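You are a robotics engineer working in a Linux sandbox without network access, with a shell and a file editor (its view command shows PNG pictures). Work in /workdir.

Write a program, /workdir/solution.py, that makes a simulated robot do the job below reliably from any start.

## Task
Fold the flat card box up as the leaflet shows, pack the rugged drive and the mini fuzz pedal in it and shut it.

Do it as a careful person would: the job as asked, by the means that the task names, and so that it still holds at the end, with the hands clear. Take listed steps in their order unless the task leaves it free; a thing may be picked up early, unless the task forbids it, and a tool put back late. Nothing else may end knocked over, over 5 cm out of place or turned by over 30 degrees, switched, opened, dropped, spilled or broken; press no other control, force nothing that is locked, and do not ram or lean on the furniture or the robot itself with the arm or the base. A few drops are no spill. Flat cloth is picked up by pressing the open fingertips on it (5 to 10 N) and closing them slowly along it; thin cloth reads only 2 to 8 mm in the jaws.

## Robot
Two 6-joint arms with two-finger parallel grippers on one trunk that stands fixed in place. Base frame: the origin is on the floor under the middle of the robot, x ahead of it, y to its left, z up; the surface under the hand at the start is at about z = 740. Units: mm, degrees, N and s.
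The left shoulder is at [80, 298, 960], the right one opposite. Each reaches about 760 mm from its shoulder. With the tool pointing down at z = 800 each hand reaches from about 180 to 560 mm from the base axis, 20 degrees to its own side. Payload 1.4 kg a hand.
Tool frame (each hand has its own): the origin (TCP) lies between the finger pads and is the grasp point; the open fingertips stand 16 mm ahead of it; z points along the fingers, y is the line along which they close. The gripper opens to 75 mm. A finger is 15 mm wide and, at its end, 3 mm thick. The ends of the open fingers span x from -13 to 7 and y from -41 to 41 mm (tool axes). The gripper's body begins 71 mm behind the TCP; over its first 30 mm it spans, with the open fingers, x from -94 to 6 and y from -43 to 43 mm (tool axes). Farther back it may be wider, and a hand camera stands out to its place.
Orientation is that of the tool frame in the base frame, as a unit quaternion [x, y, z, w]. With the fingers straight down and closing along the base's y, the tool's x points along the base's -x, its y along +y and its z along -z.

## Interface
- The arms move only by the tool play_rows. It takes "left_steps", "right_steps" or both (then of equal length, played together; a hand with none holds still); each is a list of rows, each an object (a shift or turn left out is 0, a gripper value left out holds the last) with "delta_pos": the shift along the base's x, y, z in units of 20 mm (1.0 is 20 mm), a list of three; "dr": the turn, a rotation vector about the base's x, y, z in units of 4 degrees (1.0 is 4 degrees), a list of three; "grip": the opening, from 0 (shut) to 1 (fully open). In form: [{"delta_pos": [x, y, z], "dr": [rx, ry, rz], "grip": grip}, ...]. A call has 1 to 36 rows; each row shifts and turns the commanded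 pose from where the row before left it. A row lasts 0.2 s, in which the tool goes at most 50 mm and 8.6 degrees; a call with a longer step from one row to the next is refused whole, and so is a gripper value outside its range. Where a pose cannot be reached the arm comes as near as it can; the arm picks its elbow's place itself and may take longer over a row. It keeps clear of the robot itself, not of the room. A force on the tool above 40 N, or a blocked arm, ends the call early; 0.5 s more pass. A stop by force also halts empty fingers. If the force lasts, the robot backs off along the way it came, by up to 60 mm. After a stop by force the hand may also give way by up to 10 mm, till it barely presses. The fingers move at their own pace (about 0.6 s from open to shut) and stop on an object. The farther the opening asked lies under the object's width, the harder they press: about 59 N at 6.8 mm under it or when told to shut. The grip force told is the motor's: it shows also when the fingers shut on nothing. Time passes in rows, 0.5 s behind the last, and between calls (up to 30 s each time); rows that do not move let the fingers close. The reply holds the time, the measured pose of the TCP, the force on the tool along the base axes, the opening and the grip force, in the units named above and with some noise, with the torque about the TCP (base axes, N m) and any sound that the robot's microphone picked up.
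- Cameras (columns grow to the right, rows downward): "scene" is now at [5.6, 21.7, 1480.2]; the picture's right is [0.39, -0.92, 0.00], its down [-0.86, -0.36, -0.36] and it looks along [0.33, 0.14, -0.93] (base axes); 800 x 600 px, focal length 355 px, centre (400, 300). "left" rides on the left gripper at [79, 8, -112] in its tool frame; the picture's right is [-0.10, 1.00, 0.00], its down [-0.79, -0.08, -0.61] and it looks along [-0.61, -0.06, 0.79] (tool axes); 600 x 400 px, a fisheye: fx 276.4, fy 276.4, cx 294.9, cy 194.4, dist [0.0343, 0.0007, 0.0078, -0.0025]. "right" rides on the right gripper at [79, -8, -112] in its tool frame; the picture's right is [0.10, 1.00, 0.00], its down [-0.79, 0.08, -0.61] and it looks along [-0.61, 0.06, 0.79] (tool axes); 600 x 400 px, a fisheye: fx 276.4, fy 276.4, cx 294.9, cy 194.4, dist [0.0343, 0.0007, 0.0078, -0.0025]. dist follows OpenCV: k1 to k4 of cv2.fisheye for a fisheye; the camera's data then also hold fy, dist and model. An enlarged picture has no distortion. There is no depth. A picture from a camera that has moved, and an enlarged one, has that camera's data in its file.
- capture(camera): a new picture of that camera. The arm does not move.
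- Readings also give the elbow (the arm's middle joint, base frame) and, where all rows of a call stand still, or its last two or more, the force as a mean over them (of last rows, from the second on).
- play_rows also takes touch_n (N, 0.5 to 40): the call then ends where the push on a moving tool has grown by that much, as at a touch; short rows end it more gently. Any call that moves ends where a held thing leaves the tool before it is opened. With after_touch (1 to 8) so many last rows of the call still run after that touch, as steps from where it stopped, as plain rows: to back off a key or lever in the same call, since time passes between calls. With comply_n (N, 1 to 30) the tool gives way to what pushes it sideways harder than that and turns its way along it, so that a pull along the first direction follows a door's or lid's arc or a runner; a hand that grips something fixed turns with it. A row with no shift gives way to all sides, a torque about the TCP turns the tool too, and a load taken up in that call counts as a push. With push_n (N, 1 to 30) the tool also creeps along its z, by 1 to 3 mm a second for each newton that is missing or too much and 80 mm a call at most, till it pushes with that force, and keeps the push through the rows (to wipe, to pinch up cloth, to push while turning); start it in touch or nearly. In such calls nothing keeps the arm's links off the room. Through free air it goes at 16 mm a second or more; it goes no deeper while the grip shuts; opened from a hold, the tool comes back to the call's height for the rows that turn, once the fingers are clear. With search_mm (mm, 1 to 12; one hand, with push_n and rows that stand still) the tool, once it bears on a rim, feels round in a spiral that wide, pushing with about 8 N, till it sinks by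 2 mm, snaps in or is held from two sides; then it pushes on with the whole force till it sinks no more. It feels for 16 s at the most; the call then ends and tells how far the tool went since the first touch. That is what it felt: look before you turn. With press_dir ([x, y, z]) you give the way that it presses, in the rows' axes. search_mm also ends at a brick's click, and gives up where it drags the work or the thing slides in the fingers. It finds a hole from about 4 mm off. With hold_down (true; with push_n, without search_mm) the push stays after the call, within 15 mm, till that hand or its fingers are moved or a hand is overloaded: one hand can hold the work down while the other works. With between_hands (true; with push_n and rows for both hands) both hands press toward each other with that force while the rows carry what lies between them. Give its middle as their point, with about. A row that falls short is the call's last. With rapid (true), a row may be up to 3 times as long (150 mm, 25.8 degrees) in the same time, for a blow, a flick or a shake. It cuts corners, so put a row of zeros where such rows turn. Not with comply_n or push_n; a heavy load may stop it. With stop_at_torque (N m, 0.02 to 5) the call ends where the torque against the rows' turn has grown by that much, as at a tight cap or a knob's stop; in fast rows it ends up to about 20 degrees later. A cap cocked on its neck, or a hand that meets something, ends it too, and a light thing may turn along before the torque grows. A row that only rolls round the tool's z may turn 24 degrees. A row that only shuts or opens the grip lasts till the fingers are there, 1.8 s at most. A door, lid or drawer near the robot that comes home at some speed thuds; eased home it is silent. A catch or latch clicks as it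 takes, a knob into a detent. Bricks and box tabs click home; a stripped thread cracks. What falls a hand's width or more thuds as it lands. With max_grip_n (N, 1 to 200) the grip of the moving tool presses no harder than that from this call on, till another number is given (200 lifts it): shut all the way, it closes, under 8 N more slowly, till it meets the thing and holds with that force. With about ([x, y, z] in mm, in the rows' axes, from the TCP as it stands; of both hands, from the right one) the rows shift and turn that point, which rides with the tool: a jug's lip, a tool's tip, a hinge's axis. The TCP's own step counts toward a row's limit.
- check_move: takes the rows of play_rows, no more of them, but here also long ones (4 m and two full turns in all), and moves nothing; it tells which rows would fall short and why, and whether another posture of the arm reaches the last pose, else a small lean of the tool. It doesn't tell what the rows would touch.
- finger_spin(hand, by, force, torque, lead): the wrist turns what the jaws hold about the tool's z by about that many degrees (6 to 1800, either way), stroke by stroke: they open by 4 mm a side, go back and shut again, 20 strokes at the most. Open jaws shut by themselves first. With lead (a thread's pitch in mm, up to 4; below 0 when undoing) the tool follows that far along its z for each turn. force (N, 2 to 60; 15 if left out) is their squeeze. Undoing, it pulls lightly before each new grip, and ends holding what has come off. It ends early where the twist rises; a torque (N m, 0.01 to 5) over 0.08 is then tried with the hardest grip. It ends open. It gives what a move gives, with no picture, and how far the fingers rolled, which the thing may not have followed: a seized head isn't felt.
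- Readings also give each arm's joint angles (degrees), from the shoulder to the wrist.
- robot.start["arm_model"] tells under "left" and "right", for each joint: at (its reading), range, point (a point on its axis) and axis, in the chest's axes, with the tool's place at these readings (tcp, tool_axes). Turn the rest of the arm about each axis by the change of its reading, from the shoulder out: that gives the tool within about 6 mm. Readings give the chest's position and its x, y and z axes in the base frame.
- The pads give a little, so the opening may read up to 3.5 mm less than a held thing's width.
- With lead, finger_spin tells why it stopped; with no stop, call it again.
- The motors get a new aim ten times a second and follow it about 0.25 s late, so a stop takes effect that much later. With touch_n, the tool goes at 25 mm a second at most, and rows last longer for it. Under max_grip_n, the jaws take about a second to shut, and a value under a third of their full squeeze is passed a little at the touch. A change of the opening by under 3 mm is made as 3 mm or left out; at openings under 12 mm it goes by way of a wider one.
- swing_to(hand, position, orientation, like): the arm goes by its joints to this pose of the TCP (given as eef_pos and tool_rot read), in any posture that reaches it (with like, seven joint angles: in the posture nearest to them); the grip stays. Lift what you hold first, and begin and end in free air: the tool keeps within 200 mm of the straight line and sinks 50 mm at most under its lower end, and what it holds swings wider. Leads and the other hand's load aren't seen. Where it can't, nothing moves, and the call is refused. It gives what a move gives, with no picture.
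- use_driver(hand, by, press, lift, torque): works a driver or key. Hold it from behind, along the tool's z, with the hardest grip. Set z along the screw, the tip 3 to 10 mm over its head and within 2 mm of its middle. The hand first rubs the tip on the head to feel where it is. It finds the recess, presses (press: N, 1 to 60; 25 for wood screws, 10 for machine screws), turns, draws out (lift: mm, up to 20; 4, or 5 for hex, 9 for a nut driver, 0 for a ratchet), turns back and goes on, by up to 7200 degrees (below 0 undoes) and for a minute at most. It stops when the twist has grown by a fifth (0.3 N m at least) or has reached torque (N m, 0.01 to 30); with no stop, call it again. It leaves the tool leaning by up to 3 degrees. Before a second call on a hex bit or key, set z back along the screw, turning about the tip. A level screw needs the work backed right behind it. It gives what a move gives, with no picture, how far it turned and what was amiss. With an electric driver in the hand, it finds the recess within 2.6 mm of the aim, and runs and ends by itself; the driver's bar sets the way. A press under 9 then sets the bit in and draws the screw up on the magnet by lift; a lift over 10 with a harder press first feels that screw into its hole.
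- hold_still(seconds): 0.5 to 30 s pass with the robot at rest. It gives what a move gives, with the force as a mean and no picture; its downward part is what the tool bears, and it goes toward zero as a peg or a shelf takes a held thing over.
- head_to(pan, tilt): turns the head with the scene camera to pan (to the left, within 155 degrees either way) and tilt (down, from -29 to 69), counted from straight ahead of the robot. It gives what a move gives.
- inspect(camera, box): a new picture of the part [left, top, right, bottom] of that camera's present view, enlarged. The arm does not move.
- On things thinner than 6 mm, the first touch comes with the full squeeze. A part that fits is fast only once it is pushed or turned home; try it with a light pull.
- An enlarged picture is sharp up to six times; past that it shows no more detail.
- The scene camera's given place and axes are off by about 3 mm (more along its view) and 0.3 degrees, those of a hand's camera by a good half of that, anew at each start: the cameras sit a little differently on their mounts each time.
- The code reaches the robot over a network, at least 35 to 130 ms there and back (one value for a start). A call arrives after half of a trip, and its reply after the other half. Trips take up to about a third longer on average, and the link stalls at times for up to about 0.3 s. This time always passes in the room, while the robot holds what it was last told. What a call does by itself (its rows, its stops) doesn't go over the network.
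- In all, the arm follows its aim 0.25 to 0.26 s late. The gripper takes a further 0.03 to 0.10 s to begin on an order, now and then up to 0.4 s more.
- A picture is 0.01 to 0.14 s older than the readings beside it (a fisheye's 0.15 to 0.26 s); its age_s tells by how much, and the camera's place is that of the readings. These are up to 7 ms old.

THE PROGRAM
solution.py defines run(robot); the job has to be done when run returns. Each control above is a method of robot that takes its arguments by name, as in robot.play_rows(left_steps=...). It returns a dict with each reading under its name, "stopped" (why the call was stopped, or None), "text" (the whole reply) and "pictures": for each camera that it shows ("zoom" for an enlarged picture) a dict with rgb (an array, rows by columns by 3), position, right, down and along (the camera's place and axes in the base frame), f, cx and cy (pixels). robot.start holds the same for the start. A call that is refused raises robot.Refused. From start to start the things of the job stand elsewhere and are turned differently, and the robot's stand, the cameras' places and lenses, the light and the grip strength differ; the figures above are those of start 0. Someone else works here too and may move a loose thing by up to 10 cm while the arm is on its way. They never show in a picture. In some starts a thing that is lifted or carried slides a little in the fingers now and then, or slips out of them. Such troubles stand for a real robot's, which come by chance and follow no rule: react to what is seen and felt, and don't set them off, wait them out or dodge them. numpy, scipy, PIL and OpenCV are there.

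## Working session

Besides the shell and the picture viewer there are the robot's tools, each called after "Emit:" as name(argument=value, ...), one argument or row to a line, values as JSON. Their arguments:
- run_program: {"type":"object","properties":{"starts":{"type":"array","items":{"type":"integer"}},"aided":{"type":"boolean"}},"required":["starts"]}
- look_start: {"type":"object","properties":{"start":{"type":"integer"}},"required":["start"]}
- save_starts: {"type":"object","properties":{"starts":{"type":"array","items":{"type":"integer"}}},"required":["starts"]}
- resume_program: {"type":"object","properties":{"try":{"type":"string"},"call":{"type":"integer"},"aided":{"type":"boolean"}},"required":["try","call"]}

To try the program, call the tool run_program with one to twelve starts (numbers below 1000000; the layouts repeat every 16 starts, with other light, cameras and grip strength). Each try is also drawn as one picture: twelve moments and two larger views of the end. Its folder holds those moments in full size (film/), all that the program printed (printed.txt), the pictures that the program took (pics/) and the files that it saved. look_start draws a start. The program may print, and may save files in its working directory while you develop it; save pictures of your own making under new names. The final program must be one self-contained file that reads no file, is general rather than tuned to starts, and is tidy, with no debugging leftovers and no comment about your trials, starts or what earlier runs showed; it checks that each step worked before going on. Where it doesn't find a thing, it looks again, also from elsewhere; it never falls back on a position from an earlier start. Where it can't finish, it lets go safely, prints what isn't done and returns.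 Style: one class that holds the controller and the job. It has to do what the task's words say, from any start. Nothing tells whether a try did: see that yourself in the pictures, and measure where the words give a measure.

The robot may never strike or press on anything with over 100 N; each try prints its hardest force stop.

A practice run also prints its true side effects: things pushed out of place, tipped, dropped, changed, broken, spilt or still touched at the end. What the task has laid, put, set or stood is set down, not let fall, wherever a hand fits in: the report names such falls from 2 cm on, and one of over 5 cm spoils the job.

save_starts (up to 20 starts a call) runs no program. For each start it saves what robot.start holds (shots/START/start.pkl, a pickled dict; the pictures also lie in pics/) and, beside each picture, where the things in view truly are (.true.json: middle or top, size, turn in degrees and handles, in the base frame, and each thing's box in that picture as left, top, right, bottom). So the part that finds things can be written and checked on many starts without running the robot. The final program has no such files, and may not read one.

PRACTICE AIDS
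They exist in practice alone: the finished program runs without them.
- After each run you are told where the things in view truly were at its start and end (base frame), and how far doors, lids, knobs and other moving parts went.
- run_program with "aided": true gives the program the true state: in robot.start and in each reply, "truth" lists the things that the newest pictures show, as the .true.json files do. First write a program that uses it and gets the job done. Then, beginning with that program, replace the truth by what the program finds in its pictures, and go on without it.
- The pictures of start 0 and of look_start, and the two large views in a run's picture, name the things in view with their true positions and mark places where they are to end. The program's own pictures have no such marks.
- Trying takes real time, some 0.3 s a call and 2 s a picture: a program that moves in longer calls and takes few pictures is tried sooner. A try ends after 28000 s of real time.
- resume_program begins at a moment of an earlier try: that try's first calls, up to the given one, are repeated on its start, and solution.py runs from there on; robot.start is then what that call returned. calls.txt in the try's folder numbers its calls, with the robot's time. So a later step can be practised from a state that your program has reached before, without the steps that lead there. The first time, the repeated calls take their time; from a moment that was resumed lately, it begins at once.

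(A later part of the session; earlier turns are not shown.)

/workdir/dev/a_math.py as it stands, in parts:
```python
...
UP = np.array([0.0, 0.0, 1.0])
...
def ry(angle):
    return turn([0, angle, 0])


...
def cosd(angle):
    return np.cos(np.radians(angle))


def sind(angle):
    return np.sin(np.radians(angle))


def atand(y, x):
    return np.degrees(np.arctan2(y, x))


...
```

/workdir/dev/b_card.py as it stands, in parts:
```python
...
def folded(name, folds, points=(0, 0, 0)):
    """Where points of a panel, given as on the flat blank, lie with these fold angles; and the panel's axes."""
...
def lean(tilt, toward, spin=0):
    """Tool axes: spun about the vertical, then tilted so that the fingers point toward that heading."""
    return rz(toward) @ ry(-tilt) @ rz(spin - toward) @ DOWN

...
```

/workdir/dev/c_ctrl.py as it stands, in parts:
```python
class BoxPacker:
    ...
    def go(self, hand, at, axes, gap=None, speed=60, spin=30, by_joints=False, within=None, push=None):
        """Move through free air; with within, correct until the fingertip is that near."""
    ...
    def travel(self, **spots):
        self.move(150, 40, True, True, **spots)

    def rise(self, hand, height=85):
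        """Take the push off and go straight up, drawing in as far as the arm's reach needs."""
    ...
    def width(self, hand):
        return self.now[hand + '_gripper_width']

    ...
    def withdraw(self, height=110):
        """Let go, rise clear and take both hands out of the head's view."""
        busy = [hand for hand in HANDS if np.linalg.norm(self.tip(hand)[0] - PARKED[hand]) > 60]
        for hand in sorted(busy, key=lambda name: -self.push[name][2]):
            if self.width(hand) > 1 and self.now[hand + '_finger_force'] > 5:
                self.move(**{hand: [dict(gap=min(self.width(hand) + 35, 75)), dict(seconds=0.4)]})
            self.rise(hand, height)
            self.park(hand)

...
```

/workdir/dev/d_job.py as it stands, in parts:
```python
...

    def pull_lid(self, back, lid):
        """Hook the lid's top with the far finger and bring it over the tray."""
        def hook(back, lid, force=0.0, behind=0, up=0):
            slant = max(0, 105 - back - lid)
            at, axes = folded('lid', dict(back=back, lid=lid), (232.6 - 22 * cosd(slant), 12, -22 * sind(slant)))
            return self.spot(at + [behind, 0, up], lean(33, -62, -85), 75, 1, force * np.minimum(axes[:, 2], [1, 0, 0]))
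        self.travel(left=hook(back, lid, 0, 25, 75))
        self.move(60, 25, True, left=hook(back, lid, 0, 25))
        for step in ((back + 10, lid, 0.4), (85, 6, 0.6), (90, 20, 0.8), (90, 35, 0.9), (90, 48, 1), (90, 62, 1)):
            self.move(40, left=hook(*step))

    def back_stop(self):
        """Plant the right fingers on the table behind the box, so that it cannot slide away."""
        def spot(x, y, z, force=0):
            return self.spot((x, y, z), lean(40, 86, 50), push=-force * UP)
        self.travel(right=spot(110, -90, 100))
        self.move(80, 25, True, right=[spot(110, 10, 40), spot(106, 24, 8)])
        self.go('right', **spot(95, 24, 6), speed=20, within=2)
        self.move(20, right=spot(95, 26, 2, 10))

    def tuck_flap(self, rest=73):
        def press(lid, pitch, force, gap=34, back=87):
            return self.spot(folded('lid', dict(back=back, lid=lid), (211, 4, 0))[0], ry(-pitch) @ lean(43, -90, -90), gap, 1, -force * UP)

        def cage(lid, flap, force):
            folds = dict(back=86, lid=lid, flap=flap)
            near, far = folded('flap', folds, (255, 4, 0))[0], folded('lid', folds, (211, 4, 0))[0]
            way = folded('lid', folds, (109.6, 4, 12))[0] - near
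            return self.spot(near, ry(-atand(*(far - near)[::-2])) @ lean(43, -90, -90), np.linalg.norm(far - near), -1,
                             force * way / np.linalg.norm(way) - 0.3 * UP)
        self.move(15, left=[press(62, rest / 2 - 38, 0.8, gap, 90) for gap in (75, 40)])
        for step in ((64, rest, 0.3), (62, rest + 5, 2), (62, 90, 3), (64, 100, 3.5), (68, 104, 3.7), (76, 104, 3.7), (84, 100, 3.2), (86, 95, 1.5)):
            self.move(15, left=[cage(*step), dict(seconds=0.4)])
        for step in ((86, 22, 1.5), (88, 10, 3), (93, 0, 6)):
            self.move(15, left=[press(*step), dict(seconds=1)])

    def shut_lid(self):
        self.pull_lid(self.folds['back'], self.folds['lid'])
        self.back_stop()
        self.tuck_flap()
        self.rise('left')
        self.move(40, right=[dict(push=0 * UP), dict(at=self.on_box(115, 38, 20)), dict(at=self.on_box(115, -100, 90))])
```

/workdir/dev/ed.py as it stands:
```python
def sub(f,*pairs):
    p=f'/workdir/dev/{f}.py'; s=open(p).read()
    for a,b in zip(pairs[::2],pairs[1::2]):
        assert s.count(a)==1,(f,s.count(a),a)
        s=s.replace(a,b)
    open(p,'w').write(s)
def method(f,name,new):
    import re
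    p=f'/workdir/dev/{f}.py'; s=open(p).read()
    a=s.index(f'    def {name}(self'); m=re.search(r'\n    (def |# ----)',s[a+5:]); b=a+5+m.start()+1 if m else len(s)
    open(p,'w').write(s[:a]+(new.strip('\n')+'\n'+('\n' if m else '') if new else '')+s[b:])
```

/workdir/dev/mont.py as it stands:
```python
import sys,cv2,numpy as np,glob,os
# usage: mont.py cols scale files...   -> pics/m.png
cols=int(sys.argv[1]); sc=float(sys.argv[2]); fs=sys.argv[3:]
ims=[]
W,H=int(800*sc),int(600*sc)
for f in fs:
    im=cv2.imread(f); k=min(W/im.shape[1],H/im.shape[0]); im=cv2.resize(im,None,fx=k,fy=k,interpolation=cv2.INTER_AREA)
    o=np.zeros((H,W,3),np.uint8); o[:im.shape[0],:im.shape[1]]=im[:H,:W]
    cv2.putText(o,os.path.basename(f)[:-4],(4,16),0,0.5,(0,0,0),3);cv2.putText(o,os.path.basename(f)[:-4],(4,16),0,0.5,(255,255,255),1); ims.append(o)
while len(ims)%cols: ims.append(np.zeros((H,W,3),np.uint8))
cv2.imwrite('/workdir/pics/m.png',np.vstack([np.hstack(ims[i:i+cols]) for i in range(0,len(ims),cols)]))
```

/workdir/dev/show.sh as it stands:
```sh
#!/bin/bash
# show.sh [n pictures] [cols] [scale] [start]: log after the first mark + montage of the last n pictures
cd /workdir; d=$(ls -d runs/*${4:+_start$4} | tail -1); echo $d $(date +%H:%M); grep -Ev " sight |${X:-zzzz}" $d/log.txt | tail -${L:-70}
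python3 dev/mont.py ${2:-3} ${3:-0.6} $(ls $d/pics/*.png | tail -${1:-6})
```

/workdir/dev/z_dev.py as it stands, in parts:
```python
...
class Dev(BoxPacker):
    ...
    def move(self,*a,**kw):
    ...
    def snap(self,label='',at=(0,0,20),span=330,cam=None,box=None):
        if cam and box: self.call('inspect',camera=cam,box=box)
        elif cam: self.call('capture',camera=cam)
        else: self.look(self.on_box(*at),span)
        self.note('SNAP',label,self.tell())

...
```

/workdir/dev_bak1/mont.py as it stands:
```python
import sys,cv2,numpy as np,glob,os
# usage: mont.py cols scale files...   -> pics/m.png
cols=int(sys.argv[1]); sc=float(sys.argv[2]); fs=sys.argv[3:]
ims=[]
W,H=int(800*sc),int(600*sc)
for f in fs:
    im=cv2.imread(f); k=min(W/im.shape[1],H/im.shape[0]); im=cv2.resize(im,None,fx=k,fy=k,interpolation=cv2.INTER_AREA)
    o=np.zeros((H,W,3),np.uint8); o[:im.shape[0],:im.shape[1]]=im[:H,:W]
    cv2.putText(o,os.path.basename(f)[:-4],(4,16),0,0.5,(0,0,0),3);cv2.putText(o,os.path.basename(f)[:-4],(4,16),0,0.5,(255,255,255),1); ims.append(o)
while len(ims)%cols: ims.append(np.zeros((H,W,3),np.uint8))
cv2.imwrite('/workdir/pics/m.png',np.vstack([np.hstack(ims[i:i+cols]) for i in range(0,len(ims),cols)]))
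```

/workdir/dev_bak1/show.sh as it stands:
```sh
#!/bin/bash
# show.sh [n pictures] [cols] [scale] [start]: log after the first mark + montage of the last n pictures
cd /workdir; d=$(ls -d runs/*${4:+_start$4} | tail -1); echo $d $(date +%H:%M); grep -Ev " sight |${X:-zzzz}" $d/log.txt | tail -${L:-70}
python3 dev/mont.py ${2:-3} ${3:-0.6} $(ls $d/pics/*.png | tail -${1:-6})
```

```bash
cd /workdir && cat dev/c_see.py dev/c_take.py
```

```text
    # ---- pictures

    def picture(self, reply, name):
        camera = dict(reply['pictures'][name])
        u, _, v = np.linalg.svd(np.array([camera['right'], camera['down'], camera['along']]).T)
        camera.update(axes=u @ v, position=np.array(camera['position'], float))
        rgb = camera['rgb'].astype(np.float32)
        camera['light'] = rgb.mean(-1)
        red, green, blue = np.moveaxis(rgb, -1, 0) / (camera['light'] + 15)
        camera.update(card=red - blue, pedal=blue - green, drive=red - green + rgb[..., 0] / 200,
                      scale=camera['f'] / (camera['position'][2] - TABLE) * 0.9)
        return camera

    def look(self, at=None, span=300):
        """A picture from the head: the whole view, or an enlarged one span mm high round a point."""
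        if at is None:
            camera = self.overview = self.picture(self.call('capture', camera='scene'), 'scene')
        else:
            view = self.overview
            half = np.clip(span / 2 * view['f'] / ((at - view['position']) @ view['axes'][:, 2]), 50, 290)
            half = np.array([half * 4 / 3, half])
            middle = np.clip(project(view, at), half, [800, 600] - half)
            frame = [int(value) for value in (*(middle - half), *(middle + half))]
            camera = self.picture(self.call('inspect', camera='scene', box=frame), 'zoom')
        return dict(camera, position=camera['position'] + self.scene_shift)

    def from_above(self, camera, image):
        """The picture as a map of the table, indexed like MAP."""
        pixels = np.float32(project(camera, MAP))
        return cv2.remap(cv2.GaussianBlur(image, (0, 0), 1.5 * camera['scale']), pixels, None, cv2.INTER_LINEAR,
                         borderMode=cv2.BORDER_REPLICATE)

    def search(self, camera, tint, solids, names, pose, reach, sweep):
        """The pose within reach mm and sweep degrees at which a thing's outline stands out best."""
        slopes = np.array(np.gradient(self.from_above(camera, camera[tint])))
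        slopes /= np.linalg.norm(slopes, axis=0) + 0.03
        near = np.linalg.norm(MAP[..., :2] - pose[:2], axis=2) < reach
        best = -np.inf, pose
        for heading in pose[2] + np.arange(-sweep, sweep + 1, 3):
            eye = unplaced([*pose[:2], heading], camera['position'])
            points, ways = silhouette(solids, names, eye)
            flat = cast(points, eye)
            normals = outward(cast(points + ways, eye) - flat)
            cells = np.rint(rz(heading)[:2, :2] @ flat.T / CELL).astype(int)
            half, scores = abs(cells).max(), 0
            for slope, parts in zip(slopes, rz(heading)[:2, :2] @ normals.T):
                kernel = np.zeros((2 * half + 1,) * 2, np.float32)
                np.add.at(kernel, tuple(cells + half), -parts / len(parts))
                scores += cv2.filter2D(slope, -1, kernel)[near]
            if scores.max() > best[0]:
                best = scores.max(), np.array([*MAP[near][scores.argmax(), :2], heading])
        return best[1]

    def fit_rim(self, camera, tint, outline, place, count, radii):
        """Fit count numbers, with which place(numbers, points) lays an outline on the picture's edges.

        Gives the numbers, how many of the outline's points agree, and the numbers' covariance."""
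        numbers = np.zeros(count)
        for radius in radii:
            rim, ways = outline
            pixels = project(camera, place(numbers, rim))
            normals = -outward(project(camera, place(numbers, rim + ways)) - pixels)
            steps = np.arange(-radius - 3, radius + 3.1, 0.5)
            lines = pixels[:, None] + normals[:, None] * steps[:, None]
            drop = np.nan_to_num(-gaussian_filter1d(sample(camera[tint], lines, np.nan), 1.5, axis=1, order=1))
            drop *= np.roll(sample(camera['light'], lines), -5, 1) > 30
            best = drop[:, 6:-6].argmax(1) + 6
            before, peak, after = (drop[np.arange(len(best)), best + k] for k in (-1, 0, 1))
            found = (peak > 0.02) & (peak > before) & (peak > after)
            if found.sum() < 20:
                return numbers, 0, None
            offset = steps[best] + 0.25 * (before - after) / (before - 2 * peak + after - 1e-9)
            edges, normals, rim = (pixels + normals * offset[:, None])[found], normals[found], rim[found]
            fit = least_squares(
                lambda x: np.r_[((project(camera, place(x, rim)) - edges) * normals).sum(1), 0.02 * x],
                numbers, loss='cauchy', f_scale=radius / 8)
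            numbers = fit.x
        agreeing = int((abs(fit.fun[:-count]) < max(0.8, 1.1 * camera['scale'])).sum())
        return numbers, agreeing, np.linalg.inv(fit.jac.T @ fit.jac)

    def locate(self, camera, tint, solids, names, pose, reach, sweep, give=lambda points: 0):
        """A thing's pose, the share of its outline that the picture bears out, and how far the outline had to give.

        give(points) is the one way in which the outline may differ from the solids'."""
        pose = self.search(camera, tint, solids, names, pose, reach, sweep)
        outline = silhouette(solids, names, unplaced(pose, camera['position']))
        radii = [round(max(camera['scale'], 0.8) * radius) for radius in (9, 5, 3)]
        change, agreeing, _ = self.fit_rim(
            camera, tint, outline, lambda x, points: placed(pose + x[:3], points + x[3] * give(points)), 4, radii)
        return pose + change[:3], agreeing / len(outline[0]), change[3]

    def fluted_angle(self, camera, name):
        """A panel's fold angle, from where the flutes in its cut edge show; None if they don't."""
        corners = np.array(PANELS[name][3])
        runs = [np.linspace(a, b, int(abs(b[0] - a[0]))) for a, b in zip(corners, corners[1:])
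                if abs(b[0] - a[0]) > 1.5 * abs(b[1] - a[1])]
        edge = np.concatenate(runs)
        shifts = np.arange(-3.75, 3.8, 0.75) if 'ear' in name else np.zeros(1)
        rows = np.array([[np.c_[edge, np.full(len(edge), z + shift)] for shift in shifts] for z in (0.75, 2.25)])
        angles, scores = np.arange(-30.0, 140), []
        for angle in angles:
            points = placed(self.box, folded(name, {**self.folds, name: angle}, rows)[0])
            low, high = np.log(sample(camera['light'], project(camera, points)) + 10)
            waves = np.exp(2j * np.pi * edge[:, 0] / FLUTE)
            parts = np.cumsum([len(run) for run in runs[:-1]])
            strength = sum(abs(part @ (wave - wave.mean()))
                           for part, wave in zip(np.split(high - low, parts, 1), np.split(waves, parts)))
            scores.append((strength * (1 - 0.03 * abs(shifts))).max() / len(edge))
        self.score = max(scores), max(s for a, s in zip(angles, scores) if abs(a - angles[np.argmax(scores)]) > 12)
        return angles[np.argmax(scores)] if max(scores) > 0.17 else None

    def outlined_angles(self, camera, names, **ranges):
        """The fold angles, from their ranges, with which the named panels' outline fits the picture best."""
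        eye = self.in_box(camera['position'])
        tint = cv2.GaussianBlur(camera['card'], (0, 0), camera['scale'])

        def score(angles):
            points, ways = silhouette(box_solids({**self.folds, **dict(zip(ranges, angles))}), names, eye)
            pixels = project(camera, placed(self.box, points))
            normals = 2 * camera['scale'] * outward(project(camera, placed(self.box, points + ways)) - pixels)
            contrast = sample(tint, pixels + normals, np.nan) - sample(tint, pixels - normals, np.nan)
            return np.nansum(np.tanh(contrast / 0.3) - 0.35)
        return dict(zip(ranges, max(product(*ranges.values()), key=score)))

    def hand_view(self, hand):
        """A picture from a hand, placed where that camera truly is as far as the arm's errors are known."""
        self.call('hold_still', seconds=0.5)
        camera = self.picture(self.call('capture', camera=hand), hand)
        tcp, axes = forward(hand, self.joints(hand))
        camera['arm'] = self.joints(hand), self.way[hand].copy(), (camera['position'] - tcp) @ axes, axes.T @ camera['axes']
        camera['position'], camera['axes'] = self.camera_pose(hand, camera['arm'], self.errors[hand])
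        return camera

    def camera_pose(self, hand, arm, errors):
        q, way, mount, mount_axes = arm
        tcp, axes = self.true_tcp(hand, q, way, errors)
        return tcp + axes @ (mount + errors[9:12]), axes @ turn(errors[12:]) @ mount_axes

    def sight_blank(self, hand):
        """Learn the arm's errors from where its camera sees the flat blank."""
        camera = self.hand_view(hand)
        eye = camera['position']
        rim, ways = silhouette(box_solids({}), PANELS, self.in_box(eye))
        first = np.zeros(3)
        if len(self.sightings[hand]) < 2:
            warmth = cv2.GaussianBlur(np.clip(camera['card'], 0, 0.7), (0, 0), 3)
            inner, outer = (placed(self.box, rim + side * np.cross(ways, UP))[::2] - eye for side in (-9, 9))
            grid = np.stack(np.meshgrid(*[np.arange(-8, 8.1, 2)] * 3), -1).reshape(-1, 3)
            first = max(grid, key=lambda x: np.nansum(sample(warmth, project(camera, inner @ turn(x) + eye), np.nan)
                                                      - sample(warmth, project(camera, outer @ turn(x) + eye), np.nan)))

        def place(x, points):
            return (placed(self.box, points) - eye - x[:3]) @ turn(first + x[3:]) + eye
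        x, agreeing, spread = self.fit_rim(camera, 'card', (rim, ways), place, 6, (20, 14, 9, 6, 4, 4))
        if agreeing < 70:
            return
        weight = np.linalg.cholesky(np.linalg.inv(spread + np.diag([0.6**2] * 3 + [0.17**2] * 3))).T
        self.sightings[hand].append((camera['arm'], eye + x[:3], turn(first + x[3:]) @ camera['axes'], weight))
        self.fit_errors(hand)

    def fit_errors(self, hand):
        usual = np.array([1, 1.5, 1.5, 4, 4, 4, 6, 6, 2, 1.7, 1.7, 1.7, 0.2, 0.2, 0.2])

        def misfit(errors):
            parts = [errors / usual]
            for arm, position, axes, weight in self.sightings[hand]:
                at, model_axes = self.camera_pose(hand, arm, errors)
                parts.append(weight @ np.r_[position - at, turn_of(axes @ model_axes.T)])
            return np.concatenate(parts)
        self.errors[hand] = least_squares(misfit, self.errors[hand], loss='soft_l1', f_scale=2).x

    def calibrate(self, hand, views):
        """Sight the flat blank from several postures; sightings count only if the blank lay still meanwhile."""
        s, known = SIGN[hand], len(self.sightings[hand])
        for _ in range(3):
            before = self.box
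            for x, y, z, tilt, roll, spin in views:
                at = placed(self.bench, [x, s * y, z])
                for more in range(0, 51 - tilt, 10):
                    axes = rz(self.bearing(hand, at)) @ ry(-tilt - more) @ rx(s * roll) @ rz(s * spin) @ DOWN
                    if self.reaches(hand, at, axes, 8):
                        self.travel(**{hand: dict(at=at, axes=axes, gap=0)})
                        self.sight_blank(hand)
                        break
            self.park(hand)
            self.find_box(PANELS)
            if abs(self.box - before).max() < 3 and len(self.sightings[hand]) > known + len(views) / 2:
                return
            del self.sightings[hand][known:]
            self.fit_errors(hand)
        raise RuntimeError(f'the {hand} hand does not see the blank')

    # ---- finding things

    def find_blank(self):
        solids = box_solids({})
        for pan, tilt in ((10, 62), (30, 55), (-15, 55)):
            self.call('head_to', pan=pan, tilt=tilt)
            self.box = self.search(self.look(), 'card', solids, PANELS, np.array([430.0, 100, 0]), 450, 180)
            self.box, share, height = self.locate(self.look(self.on_box(50, 0), 560), 'card', solids, PANELS, self.box,
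                                                  30, 6, lambda points: UP)
            if share > 0.45:
                self.scene_shift[2] -= height
                return
        raise RuntimeError('the flat box is not to be seen')

    def find_box(self, names, middle=(50, 0, 0), span=430):
        """Find the box again by the named panels, whose fold angles are certain; gives the picture."""
        solids = box_solids(self.folds)
        for _ in range(3):
            camera = self.look(self.on_box(*middle), span)
            pose, share, _ = self.locate(camera, 'card', solids, names, self.box, 50, 21)
            self.note('box', pose, share)
            if share > 0.45:
                self.box = pose
                return camera
            self.box = self.search(self.look(self.on_box(*middle), 800), 'card', solids, names, self.box, 160, 60)
        raise RuntimeError('the box is not to be seen')

    def find_item(self, name):
        """Look for an item with the head, then with the hands from over the table."""
        solids = item_solids(name)
        near, reach = (self.items[name], 200) if name in self.items else (np.array([440.0, 0, 0]), 350)
        for reach in (reach, 450):
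            pose = self.search(self.look(), name, solids, solids, near, reach, 90)
            if self.sight_item(name, self.look(placed(pose, [0, 0, 0]), 260), pose, 30):
                return
        for hand, x in product(HANDS[::-1], (300, 430)):
            at = np.array([x, 60 + SIGN[hand] * 230, TABLE + 200])
            self.travel(**{hand: dict(at=at, axes=self.leaning(hand, [at]), gap=75)})
            found = self.sight_item(name, self.hand_view(hand), np.r_[at[:2], 0], 250)
            self.park(hand)
            if found:
                return
        raise RuntimeError(f'the {name} is not to be seen')

    def sight_item(self, name, camera, pose, reach):
        solids = item_solids(name)
        pose = self.search(camera, name, solids, solids, pose, reach, 90)
        pose, share, growth = self.locate(camera, name, solids, solids, pose, 20, 9,
                                          lambda points: points * [2, 2, 0] / ITEMS[name])
        self.note('item', name, pose, int(100*share), growth)
        seen = share > 0.5 and abs(growth) < 2.5
        if seen:
            self.items[name] = pose
        return seen

    def item_area(self, name):
        return placed(self.items[name], item_solids(name)[name])

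    def map_table(self):
        """Find the table's near edge and how much room there is at each place between the things that stay."""
        camera = self.look(np.array([430.0, 40, TABLE]), 800)
        card, pedal, light = (self.from_above(camera, camera[tint]) for tint in ('card', 'pedal', 'light'))
        blank = [placed(self.box, corners) for corners in box_solids({}).values()]
        loose = covered(blank, 12) | covered(map(self.item_area, ITEMS), 33)
        beside = covered(blank, 40) & ~loose
        slopes = np.gradient(np.log(light + 20))
        steps = np.median(slopes[0][:, abs(MAP[0, :, 1] - 50) < 300], axis=1)
        self.edge = MAP[np.where(MAP[:, 0, 0] < self.box[0], steps, 0).argmax(), 0, 0]
        odd = (np.hypot(card - np.median(card[beside]), pedal - np.median(pedal[beside])) > 0.2) | (np.hypot(*slopes) > 0.09)
        odd = cv2.morphologyEx(np.uint8(odd & ~loose & (MAP[..., 0] > self.edge + 10)), cv2.MORPH_OPEN, np.ones((2, 2)))
        self.room = distances(odd == 0)

    def choose_bench(self):
        """The pose for the work: near where both hands reach best, and clear of other things."""
        corners = np.concatenate([*box_solids({}).values(), ELBOW_ROOM])

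        def cost(pose):
            room = sample(self.room, on_map(placed(pose, corners)))
            return np.linalg.norm(pose - BENCH) + 3 * np.maximum(12 - room, 0).sum()
        self.bench = min((BENCH + [x, y, 0] for x in range(-16, 1, 4) for y in range(0, 21, 5)), key=cost)

    # ---- the two items

    def grasp(self, pose, pitch, up=0.0, gap=0):
        """The waypoint for holding an item that lies at this pose."""
        return dict(at=placed(pose, [pitch / 8, 0, 5 + up]), axes=lean(pitch, pose[2], pose[2]), gap=gap)

    def can_grasp(self, hand, pose, pitch):
        return all(self.reaches(hand, point['at'], point['axes'], 4) and body_gap(point['at'], point['axes'], 75) > 8
                   for point in (self.grasp(pose, pitch, up) for up in (0, 62)))

    def grasps(self, name):
        """The ways to take an item, as cost, hand, pose and pitch; the gripper's bulge must miss other things."""
        for hand, flip in product(HANDS, (0, 180)):
            pose = self.items[name] + [0, 0, flip]
            room = sample(self.room, on_map(placed(pose, list(product((35, 65), (-50, 0, 50), [0]))))).min()
            for pitch in range(-4, 41, 4):
                if self.can_grasp(hand, pose, pitch):
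                    across = SIGN[hand] * (self.bench[1] - pose[1]) > 0
                    yield abs(pitch - 12) + 4 * max(12 - room, 0) + 15 * across, hand, pose, pitch

    def route(self, start, goal):
        """A place to pass on the way, so that a low load stays over open table."""
        def cost(via):
            way = np.r_[np.linspace(start, via, 15), np.linspace(via, goal, 15)]
            return np.maximum(55 - sample(self.room, on_map(way)), 0).sum()
        middle = (start + goal) / 2
        return min((middle + part * (goal - start) * [1, -1, 0] for part in (0, 0.25, -0.25, 0.5, -0.5)), key=cost)

    def carry(self, name, hand, start, pitch, way, height, floor=0):
        """Take an item along the way's poses and set it down at the last; tells whether it got there."""
        def facing(pose):
            bearing = self.bearing(hand, pose)
            return np.r_[pose[:2], bearing + wrap(pose[2] - bearing)]

        def held():
            return abs(self.width(hand) - ITEMS[name][1]) < 4

        def set_down(pose, level):
            self.go(hand, **self.grasp(pose, pitch, level + 8), speed=40, within=2)
            self.move(20, **{hand: [self.grasp(pose, pitch, level - 1), dict(seconds=0.4),
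                                    dict(gap=ITEMS[name][1] + 14), dict(seconds=0.6)]})
            self.rise(hand, 65)
        self.travel(**{hand: self.grasp(start, pitch, 62, 75)})
        seen = self.sight_item(name, self.hand_view(hand), start, 130)
        change = self.items[name] - start
        change[2] = wrap(change[2], 180)
        if not seen or abs(change).max() > 12:
            return False
        start = facing(start + change)
        self.go(hand, **self.grasp(start, pitch, 32, 75), within=3)
        self.move(40, 25, True, **{hand: self.grasp(start, pitch, 0, 75)})
        self.move(**{hand: [self.grasp(start, pitch), dict(seconds=0.6)]})
        if not held():
            return False
        try:
            self.move(100, 35, True, True, **{hand: [self.grasp(pose, pitch, height) for pose in (start, *way)]})
            if held():
                self.go(hand, **self.grasp(way[-1], pitch, height - 4), within=3)
        except RuntimeError:
            self.travel(**{hand: self.grasp(start, pitch, height)})
            set_down(start, 0)
            raise
        if not held():
            return False
        set_down(way[-1], floor)
        self.items[name] = way[-1]
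        return True

    def draw_nearer(self, name):
        """Slide an item that lies too far for a grasp toward the robot, with the fingertips on its middle."""
        at = placed(self.items[name], [0, 0, ITEMS[name][2] + 2])
        hand = 'left' if at[1] > 0 else 'right'
        shift = max((rz(heading) @ [-70, 0, 0] for heading in (0, 25, -25, 50, -50)),
                    key=lambda step: min(sample(self.room, on_map([at + step]))[0], 60))
        axes = self.leaning(hand, [at, at + 50 * UP, at + shift], 10)
        if axes is None:
            raise RuntimeError(f'the {name} is out of reach')
        self.travel(**{hand: dict(at=at + 50 * UP, axes=axes, gap=0)})
        self.go(hand, at + 8 * UP, axes, within=4)
        pull = 3.5 * shift / 70 - 6 * UP
        self.move(30, **{hand: [dict(at=at, push=-6 * UP), dict(push=pull), dict(at=at + shift), dict(push=-2 * UP)]})

    def blank_way(self):
        """The poses through which the blank slides to the bench."""
        change = self.bench - self.box
        return np.linspace(self.box, self.bench, int(max(np.linalg.norm(change[:2]) / 20, abs(change[2]) / 8)) + 2)

    def work_area(self):
        hull = np.concatenate(list(box_solids({}).values()))
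        return covered([placed(self.bench, ELBOW_ROOM)] + [placed(pose, hull) for pose in self.blank_way()[1:]], 8)

    def in_the_way(self, name):
        return bool((covered([self.item_area(name)]) & self.work_area()).any())

    def set_aside(self, name):
        """Move an item to the best free place beside the work area."""
        taken = self.work_area() | covered([self.item_area(other) for other in ITEMS if other != name], 8) | covered(
            [placed(self.box, corners) for corners in box_solids({}).values()])
        room = np.minimum(self.room, distances(~taken) + 8)
        grasps, places = sorted(self.grasps(name), key=lambda grasp: grasp[0]), []
        for hand, swing in product({grasp[1] for grasp in grasps}, (0, -30, 30, -60, 60)):
            for x, y, _ in MAP[::4, ::4][(room[::4, ::4] > 45) & (MAP[::4, ::4, 0] > self.edge + 40)]:
                pose = np.array([x, y, self.bearing(hand, (x, y)) + swing])
                if SIGN[hand] * (y - self.bench[1]) > 0 and np.hypot(x - 60, abs(y) - 300) < 480:
                    least = sample(room, on_map(placed(pose, [[-25, 0, 0], [25, 0, 0]]))).min()
                    places.append((3 * max(58 - least, 0) + np.linalg.norm(pose[:2] - self.items[name][:2]) / 20
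                                   + abs(swing) / 10, hand, pose))
        plans = []
        for hand in HANDS:
            for cost, _, goal in sorted((place for place in places if place[1] == hand), key=lambda place: place[0])[:150]:
                if self.can_grasp(hand, goal, 12):
                    plans += [(cost + grasp[0], *grasp[1:], goal) for grasp in grasps
                              if grasp[1] == hand and grasp[0] < 50 and self.can_grasp(hand, goal, grasp[3])][:1]
        if not plans:
            self.draw_nearer(name)
            return
        _, hand, start, pitch, goal = min(plans, key=lambda plan: plan[0])
        self.note('aside', name, _, hand, start, pitch, goal)
        bearing = self.bearing(hand, start)
        start[2] = bearing + wrap(start[2] - bearing)
        self.carry(name, hand, start, pitch, [self.route(start, goal), goal], 42)

    def is_packed(self, name):
        return bool((abs(self.in_box(self.item_area(name))[:, :2] - [5, 0]) < [57, 76]).all())

    def pack(self, name):
        goal = np.r_[self.on_box(5, {'drive': 31, 'pedal': -38}[name])[:2], self.box[2]]
        plans = [grasp for grasp in self.grasps(name) if grasp[0] < 60 and self.can_grasp(grasp[1], goal, grasp[3])]
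        if not plans:
            self.draw_nearer(name)
            return
        _, hand, start, pitch = min(plans, key=lambda plan: plan[0])
        self.note('pack', name, _, hand, start, pitch)
        beside = np.r_[self.on_box(-15, SIGN[hand] * 150)[:2], self.box[2]]
        if self.carry(name, hand, start, pitch, [beside, goal], 54, CARD):
            self.move(80, **{hand: self.grasp(beside, pitch, 70, 75)})
```

```bash
cd /workdir && cat > /tmp/p.py <<'EOF'
exec(open('/workdir/dev/ed.py').read())
method('d_job','back_stop','''
    def hold_rim(self):
        """Pin the box with the right fingers on the top of its front wall, beside the flap's way."""
        def spot(z, force=0):
            return self.spot((-66, -72, z), ry(-5) @ lean(40, 90, 150), push=-force * UP)
        self.travel(right=spot(95))
        self.go('right', **spot(54), speed=40, within=2)
        self.move(20, right=spot(47, 10))
''')
method('d_job','pull_lid','''
    def lid_pinch(self, back, lid, flap, run=24, gap=None, push=(0, 0, 0), off=(0, 0, 0)):
        """The left hand astride the flap's crease: the far fingertip on the lid, the near one run mm down the flap."""
        folds = dict(back=back, lid=lid, flap=flap)
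        near, far = folded('flap', folds, (232.6 + run, 8, 0))[0], folded('lid', folds, (232.6 - 24, 8, 0))[0]
        pitch = ry(-max(atand(*(far - near)[::-2]), 0))
        return self.spot(far + 4 * pitch[:, 2] + off, pitch @ lean(40, -90, -90), gap or np.linalg.norm(far - near), 1, push)

    def pull_lid(self, back, lid):
        """Hook the lid's top with the far finger and bring it over the tray."""
        def hook(back, lid, force=0.0, behind=0, up=0):
            slant = max(0, 105 - back - lid)
            at, axes = folded('lid', dict(back=back, lid=lid), (232.6 - 21 * cosd(slant), 8, -21 * sind(slant)))
            return self.spot(at + [behind, 0, up], lean(33, -62, -85), 75, 1, force * np.minimum(axes[:, 2], [1, 0, 0]))
        self.travel(left=hook(back, lid, 0, 25, 75))
        self.move(60, 25, True, left=hook(back, lid, 0, 25))
        for step in ((back + 10, lid, 0.4), (85, 6, 0.6), (90, 20, 0.8), (90, 35, 0.9)):
            self.move(40, left=hook(*step))
''')
method('d_job','tuck_flap','''
    def tuck_flap(self, rest=75):
        for gap in (75, None):
            self.move(25, left=self.lid_pinch(90, 55, rest, gap=gap, push=(-0.5, 0, -0.8)))
        for step in ((55, 90), (55, 105), (55, 118), (65, 118), (74, 116), (78, 107, 21), (81, 99, 15), (84, 92, 9)):
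            self.move(15, left=[self.lid_pinch(90, *step, push=(-0.7, 0, -1)), dict(seconds=0.4)])
        for step, force in (((87, 90, 4, 40), 3), ((91, 90, 0, 40), 6)):
            self.move(15, left=[self.lid_pinch(90, *step, push=-force * UP), dict(seconds=1)])
''')
method('d_job','shut_lid','''
    def shut_lid(self):
        self.hold_rim()
        self.pull_lid(self.folds['back'], self.folds['lid'])
        self.tuck_flap()
        self.rise('right')
''')
sub('c_ctrl',"""            if self.width(hand) > 1 and self.now[hand + '_finger_force'] > 5:
                self.move(**{hand: [dict(gap=min(self.width(hand) + 35, 75)), dict(seconds=0.4)]})""",
"""            if 1 < self.width(hand) < 70:
                self.move(**{hand: [dict(gap=min(self.width(hand) + 35, 75)), dict(seconds=0.4)]})""")
EOF
python3 /tmp/p.py; cat > dev/e2.py <<'EOF'
WATCH=dict(tuck_flap=((0,0,50),230),pull_lid=((20,0,60),300))
def experiment(d):
    d.shut_lid(); d.withdraw(); d.snap('after',(0,0,40),230)
EOF
python3 dev/mk.py dev/e2.py 085_start9 close
```

```text
resume call 466
```

Emit:
resume_program(
  try="085_start9",
  call=466,
  aided=true,
)

```text
start 9: the program ran to its end; ended at 1003 s after 45 calls; force stops 0; side effects: none; picture: runs/087_start9/film.png
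truly, at the start (base frame, mm): flat card box middle [394.0, 47.0, 741.0], turned -71.0 degrees; rugged drive middle [507.0, -165.0, 749.0], turned 179.0 degrees; flat card box inside top [396.0, 48.0, 743.0], turned -71.0 degrees; mini fuzz pedal middle [299.0, -156.0, 756.0], turned -137.0 degrees; dust brush middle [500.0, -255.0, 776.0], turned -90.0 degrees; duster middle [386.0, -344.0, 756.0], its own corners [[372.0, -228.0, 742.0], [313.0, -317.0, 741.0], [302.0, -437.0, 741.0], [453.0, -351.0, 741.0]], 29% lying open; swab tube middle [500.0, -315.0, 780.0], turned -90.0 degrees; flat card box left front ear middle [272.0, 124.0, 741.0], turned to -0.0 degrees (shut 90.0, open 0.0); flat card box left side middle [357.0, 154.0, 741.0], turned to 0.0 degrees (shut 90.0, open 0.0); flat card box right front ear middle [346.0, -89.0, 741.0], turned to -0.0 degrees (shut 90.0, open 0.0); flat card box front wall middle [311.0, 18.0, 741.0], turned to -0.0 degrees (shut 90.0, open 0.0); flat card box wall top middle [287.0, 10.0, 741.0], turned to -0.0 degrees (shut 90.0, open 0.0); flat card box inner wall middle [264.0, 2.0, 741.0], turned to -0.0 degrees (shut 90.0, open 0.0); flat card box right side middle [431.0, -59.0, 741.0], turned to 0.0 degrees (shut 90.0, open 0.0); flat card box left back ear middle [440.0, 183.0, 741.0], turned to 0.0 degrees (shut 90.0, open 0.0); flat card box back wall middle [478.0, 77.0, 741.0], turned to -0.0 degrees (shut 90.0, open 0.0)
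truly, at the end (base frame, mm): flat card box middle [395.0, 68.0, 741.0], turned -90.0 degrees; rugged drive middle [392.0, 97.0, 752.0], turned -90.0 degrees; flat card box inside top [397.0, 68.0, 743.0], turned -90.0 degrees; mini fuzz pedal middle [398.0, 30.0, 759.0], turned 90.0 degrees; cleaner bottle cap middle [241.0, -420.0, 748.0], turned 90.0 degrees; folded teal t-shirt middle [365.0, 457.0, 771.0], turned -89.0 degrees; duster middle [386.0, -344.0, 756.0], its own corners [[372.0, -228.0, 742.0], [313.0, -317.0, 741.0], [302.0, -437.0, 741.0], [453.0, -351.0, 741.0]], 29% lying open; folded teal t-shirt middle [373.0, 462.0, 750.0], turned -91.0 degrees; head cleaner bottle middle [495.0, -435.0, 780.0], turned -90.0 degrees; swab tube middle [500.0, -315.0, 780.0], turned -90.0 degrees; flat card box left front ear middle [332.0, 132.0, 763.0], turned to 89.5 degrees (shut 90.0, open 0.0); flat card box left side middle [395.0, 159.0, 763.0], turned to 89.6 degrees (shut 90.0, open 0.0); flat card box left lid wing middle [400.0, 151.0, 767.0], turned to 103.1 degrees (shut 90.0, open 0.0); dust brush middle [500.0, -255.0, 776.0], turned -90.0 degrees; caddy middle [364.0, -600.0, 766.0], turned -90.0 degrees; flat card box wall top middle [331.0, 68.0, 785.0], turned to 87.5 degrees (shut 90.0, open 0.0)
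truly, parts that move: flat card box left front ear turns from 90 (shut) to 0 (open) degrees: -0 at the start, -0 to 90 on the way, 89.5 at the end; flat card box left side turns from 90 (shut) to 0 (open) degrees: 0 at the start, 0 to 89.6 on the way, 89.6 at the end; flat card box right front ear turns from 90 (shut) to 0 (open) degrees: -0 at the start, -0 to 90.1 on the way, 90 at the end; flat card box front wall turns from 90 (shut) to 0 (open) degrees: -0 at the start, -0 to 90.6 on the way, 89.3 at the end; flat card box wall top turns from 90 (shut) to 0 (open) degrees: -0 at the start, -0 to 87.5 on the way, 87.5 at the end; flat card box inner wall turns from 90 (shut) to 0 (open) degrees: -0 at the start, -0 to 100.9 on the way, 91.5 at the end; flat card box right side turns from 90 (shut) to 0 (open) degrees: 0 at the start, 0 to 89.7 on the way, 89.7 at the end; flat card box left back ear turns from 90 (shut) to 0 (open) degrees: 0 at the start, 0 to 92.7 on the way, 89.3 at the end
```

```bash
cd /workdir && dev/show.sh 16 4 0.5
```

```text
runs/087_start9 09:00
467   mv travel r [-67.5 -74.1  94. ] err [-1.5 -2.1 -1. ] F [-0.2 -1.5  3.8] w 0.0
468   mv go r [-66.5 -73.4  53.8] err [-0.5 -1.4 -0.2] F [ 1.4 -0.   3.8] w 0.0
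469   mv hold_rim r [-68.  -78.2  45.2] err [-2.  -6.2 -1.8] F [-1.3 -4.6 18.3] w 0.0
470   mv travel l [173.7   2.7 161.8] err [-2.5  0.1 -4.4] F [-12.9   5.4  -3.1] w 74.9
471   mv pull_lid l [175.6   2.7  90.4] err [-0.6  0.  -0.7] F [ 1.1 -1.3  2.8] w 74.9
472 SNAP  B=44 F=91 I=92 L=4 fl=75 T=87
473   mv pull_lid l [135.4   2.9 111.9] err [6.4 0.3 2.5] F [11.5 -2.3  0.4] w 74.9
474 SNAP  B=52 F=90
475   mv pull_lid l [ 38.9   3.  136.9] err [ 0.1  0.3 -2.1] F [ 8.4 -2.9  0. ] w 74.9
476 SNAP  B=84 lw=103 L=8
477   mv pull_lid l [  0.6   5.3 131.6] err [ 3.7  2.6 -1.2] F [ 8.8 -2.5 -0.3] w 74.9
478 SNAP  B=91 lb=92 L=17 box=[380, 69, 742],3,t0
479   mv pull_lid l [-20.2   4.7 122.2] err [6.8 2.  1.3] F [ 8.4 -1.9  0.9] w 74.9
480 SNAP  lb=93 L=30 box=[380, 69, 741],3,t0
481   mv tuck_flap l [-45.    9.5 107. ] err [6.3 1.5 2.2] F [ 0.4 -0.7  4.3] w 74.9
482 SNAP  L=50
483   mv tuck_flap l [-35.6   7.8 105.6] err [-1.8 -0.2 -0.1] F [-7.3  1.2  0.6] w 39.9
484 SNAP  L=54 box=[379, 70, 741],3,t0
485   mv tuck_flap l [-40.2  10.4  99.7] err [-8.1  2.4 -3.6] F [ 6.7 -1.   0. ] w 36.0
486 SNAP  L=58 fl=79
487   mv tuck_flap l [-42.4  10.7  95. ] err [-12.4   2.7  -6.5] F [ 6.  -1.1 -0.4] w 29.7
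488 SNAP  B=90 L=62 fl=86
489   mv tuck_flap l [-41.1  10.7  91.4] err [-13.4   2.7  -9.3] F [ 5.6 -3.1 -1. ] w 26.9
490 SNAP  B=84 L=70 fl=88
491   mv tuck_flap l [-49.1  10.7  73.9] err [-13.1   2.7  -9.5] F [0.5 1.6 6.3] w 26.9
492 SNAP  B=85 lb=90 L=78 rb=90 box=[380, 70, 741],3,t0
493   mv tuck_flap l [-49.1   9.4  61.1] err [-7.9  1.4 -5.7] F [2.3 0.5 5.6] w 26.9
494 SNAP  B=86 lb=89 L=83 fl=92 rb=89 box=[383, 68, 741],1,t0
495   mv tuck_flap l [-46.9   8.   59.7] err [-2.9 -0.  -1.3] F [-2.3  0.5 -3.9] w 29.0
496 SNAP  L=84 T=88
497   mv tuck_flap l [-46.8   7.8  58.9] err [-1.3 -0.2  0.3] F [-0.7 -1.8 -5.5] w 29.4
498 SNAP  L=85
499   mv tuck_flap l [-44.4   7.   58.8] err [ 1.5 -1.   2.6] F [-5.4  0.7  2.5] w 26.2
500 SNAP  L=87 fl=91
501   mv tuck_flap l [-52.   10.   49.8] err [ 0.5  2.  -2.2] F [-6.   0.4  2.6] w 40.2
502 SNAP  B=88 L=91 fl=89
503   mv tuck_flap l [-54.4  11.4  42.6] err [-1.7  3.4 -4.1] F [-6.7  0.3  5.5] w 40.2
504 SNAP  B=89 lb=91 ls=90 L=94 fl=86 rs=90
505   mv rise r [-65.5 -76.5  86.1] err [2.6 2.4 1.1] F [-1.3  0.8 -5.3] w 0.0
506   mv rise r [-63.4 -73.5 113.1] err [2.  3.  3.1] F [-1.4  0.1 -4.8] w 0.0
507   mv park r [-147.1 -448.6  220.1] err [-1.2  2.6  0.1] F [ 0.2  0.9 -5. ] w 0.0
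508   mv withdraw l [-57.5  12.1  42.2] err  F [-0.8 -1.4  3.5] w 74.9
509   mv rise l [-54.7  11.5 110.8] err [ 2.8 -0.5  0.8] F [ 0.4  1.3 -4.4] w 74.9
510   mv park l [-135.3  308.2  220.5] err [-0.2 -0.5  0.5] F [-0.4 -0.5 -4.6] w 74.9
511 SNAP after box=[395, 68, 741],0,t0
511 === MARK end t 1002.6
```

View /workdir/pics/m.png

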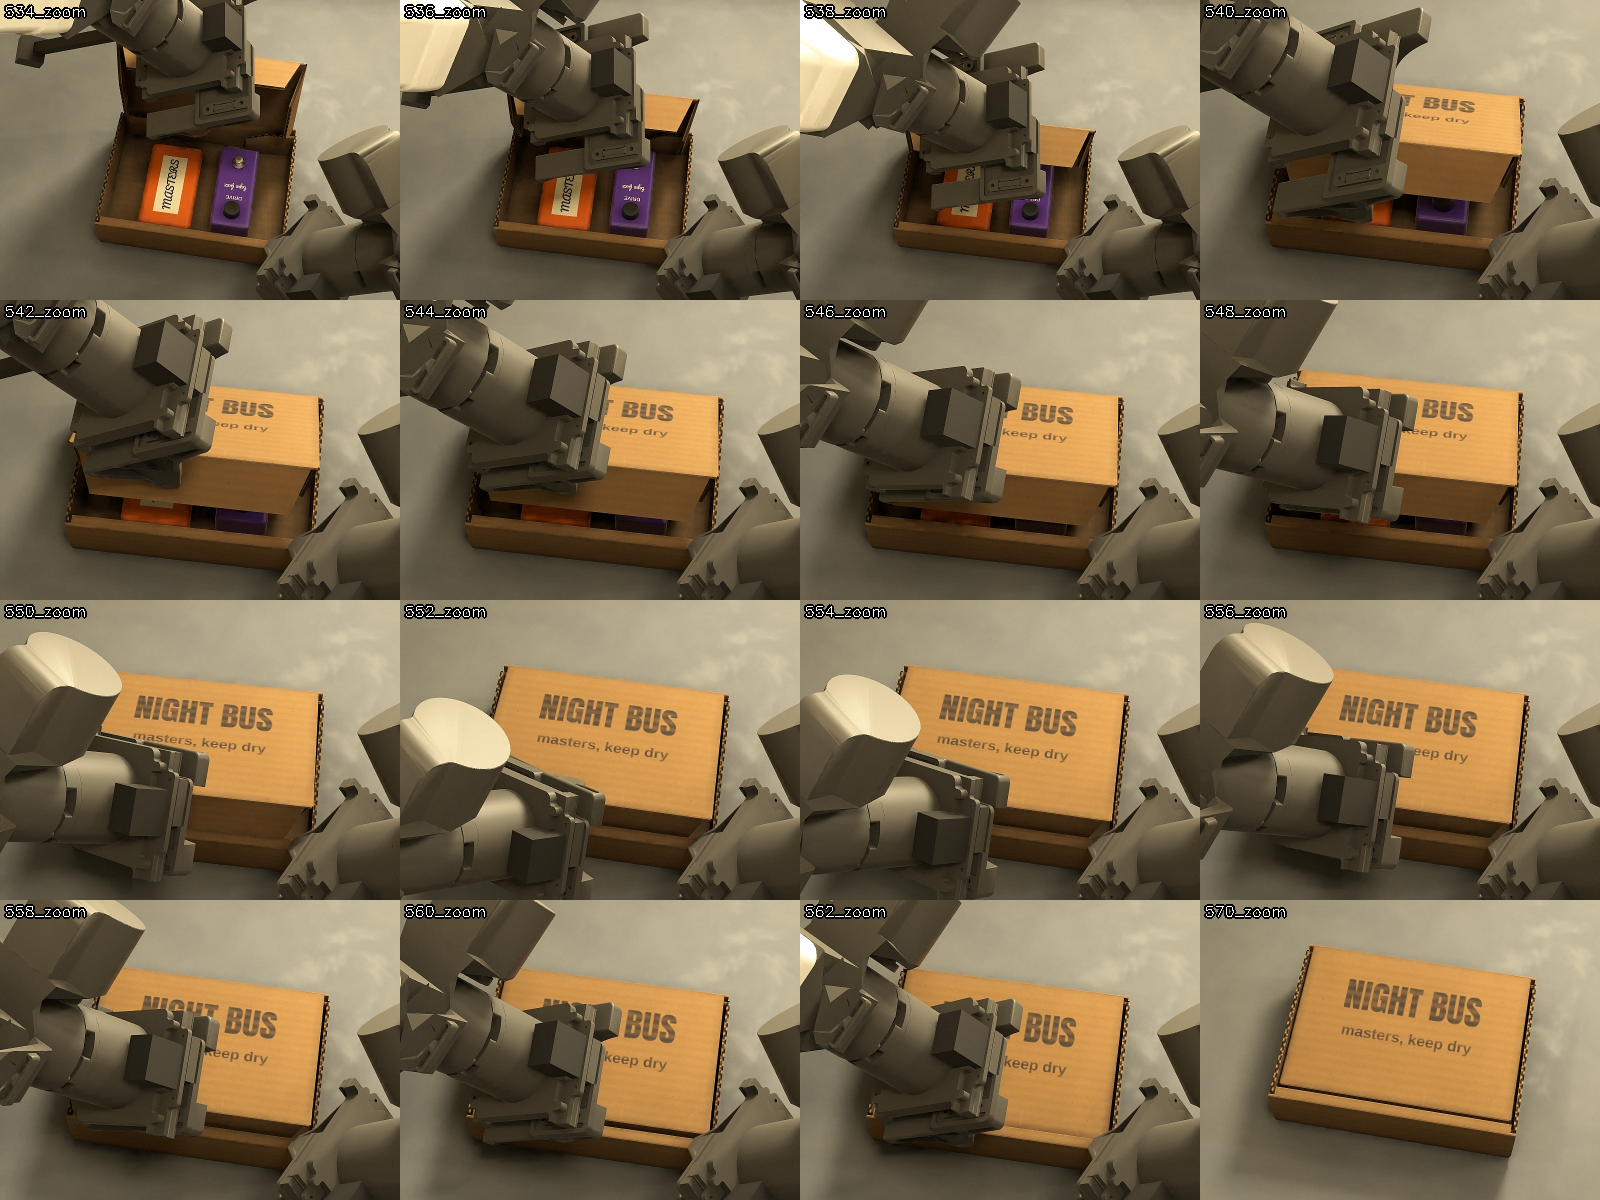

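```bash
cd /workdir && cat > /tmp/p.py <<'EOF'
exec(open('/workdir/dev/ed.py').read())
method('d_job','lid_pinch','''
    def lid_pinch(self, lid, flap, run, gap=None, push=(-0.7, 0, -2.5)):
        """The left hand astride the flap's crease: the far fingertip on the lid, the near one run mm down the flap."""
        folds = dict(back=90, lid=lid, flap=flap)
        near, far = folded('flap', folds, (232.6 + run, 0, 0))[0], folded('lid', folds, (186, 0, 0))[0]
        pitch = ry(-atand(*(far - near)[::-2]))
        return self.spot(far + 4 * pitch[:, 2], pitch @ lean(38, -90, -90), gap or np.linalg.norm(far - near), 1, push)
''')
method('d_job','pull_lid','''
    def pull_lid(self, back, lid):
        """Hook the lid's top with the far finger and bring it over the tray."""
        def hook(back, lid, depth, force=0.0, behind=0, up=0):
            slant = max(0, 105 - back - lid)
            at, axes = folded('lid', dict(back=back, lid=lid), (232.6 - depth * cosd(slant), 0, -depth * sind(slant)))
            return self.spot(at + [behind, 0, up], lean(33, -62, -85), 75, 1, force * np.minimum(axes[:, 2], [1, 0, 0]))
        self.travel(left=hook(back, lid, 21, 0, 25, 75))
        self.move(60, 25, True, left=hook(back, lid, 21, 0, 25))
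        for step in ((back + 10, lid, 21, 0.4), (85, 6, 28, 0.8), (90, 20, 36, 1.2), (90, 35, 43, 1.6)):
            self.move(40, left=hook(*step))
''')
method('d_job','tuck_flap','''
    def tuck_flap(self, rest=75):
        for gap in (75, None):
            self.move(25, left=self.lid_pinch(48, rest, 30, gap, (-0.8, 0, -1.8)))
        for step in ((54, 90, 28), (60, 105, 26), (66, 115, 24), (74, 115, 21), (78, 110, 17), (81, 102, 13), (84, 93, 8)):
            self.move(15, left=[self.lid_pinch(*step), dict(seconds=0.4)])
        for step, force in (((87, 90, 2, 65), 4), ((91, 90, -2, 65), 7)):
            self.move(15, left=[self.lid_pinch(*step, push=-force * UP), dict(seconds=1)])
''')
method('d_job','shut_lid','''
    def shut_lid(self):
        self.hold_rim()
        self.pull_lid(self.folds['back'], self.folds['lid'])
        self.tuck_flap()
        self.rise('left')
''')
sub('d_job',"(-66, -72, z), ry(-5) @ lean(40, 90, 150), push=-force * UP)","(-65, -70, z), ry(-5) @ lean(40, 90, 150), push=-force * UP)")
EOF
python3 /tmp/p.py; python3 dev/mk.py dev/e2.py 085_start9 close
```

```text
resume call 466
```

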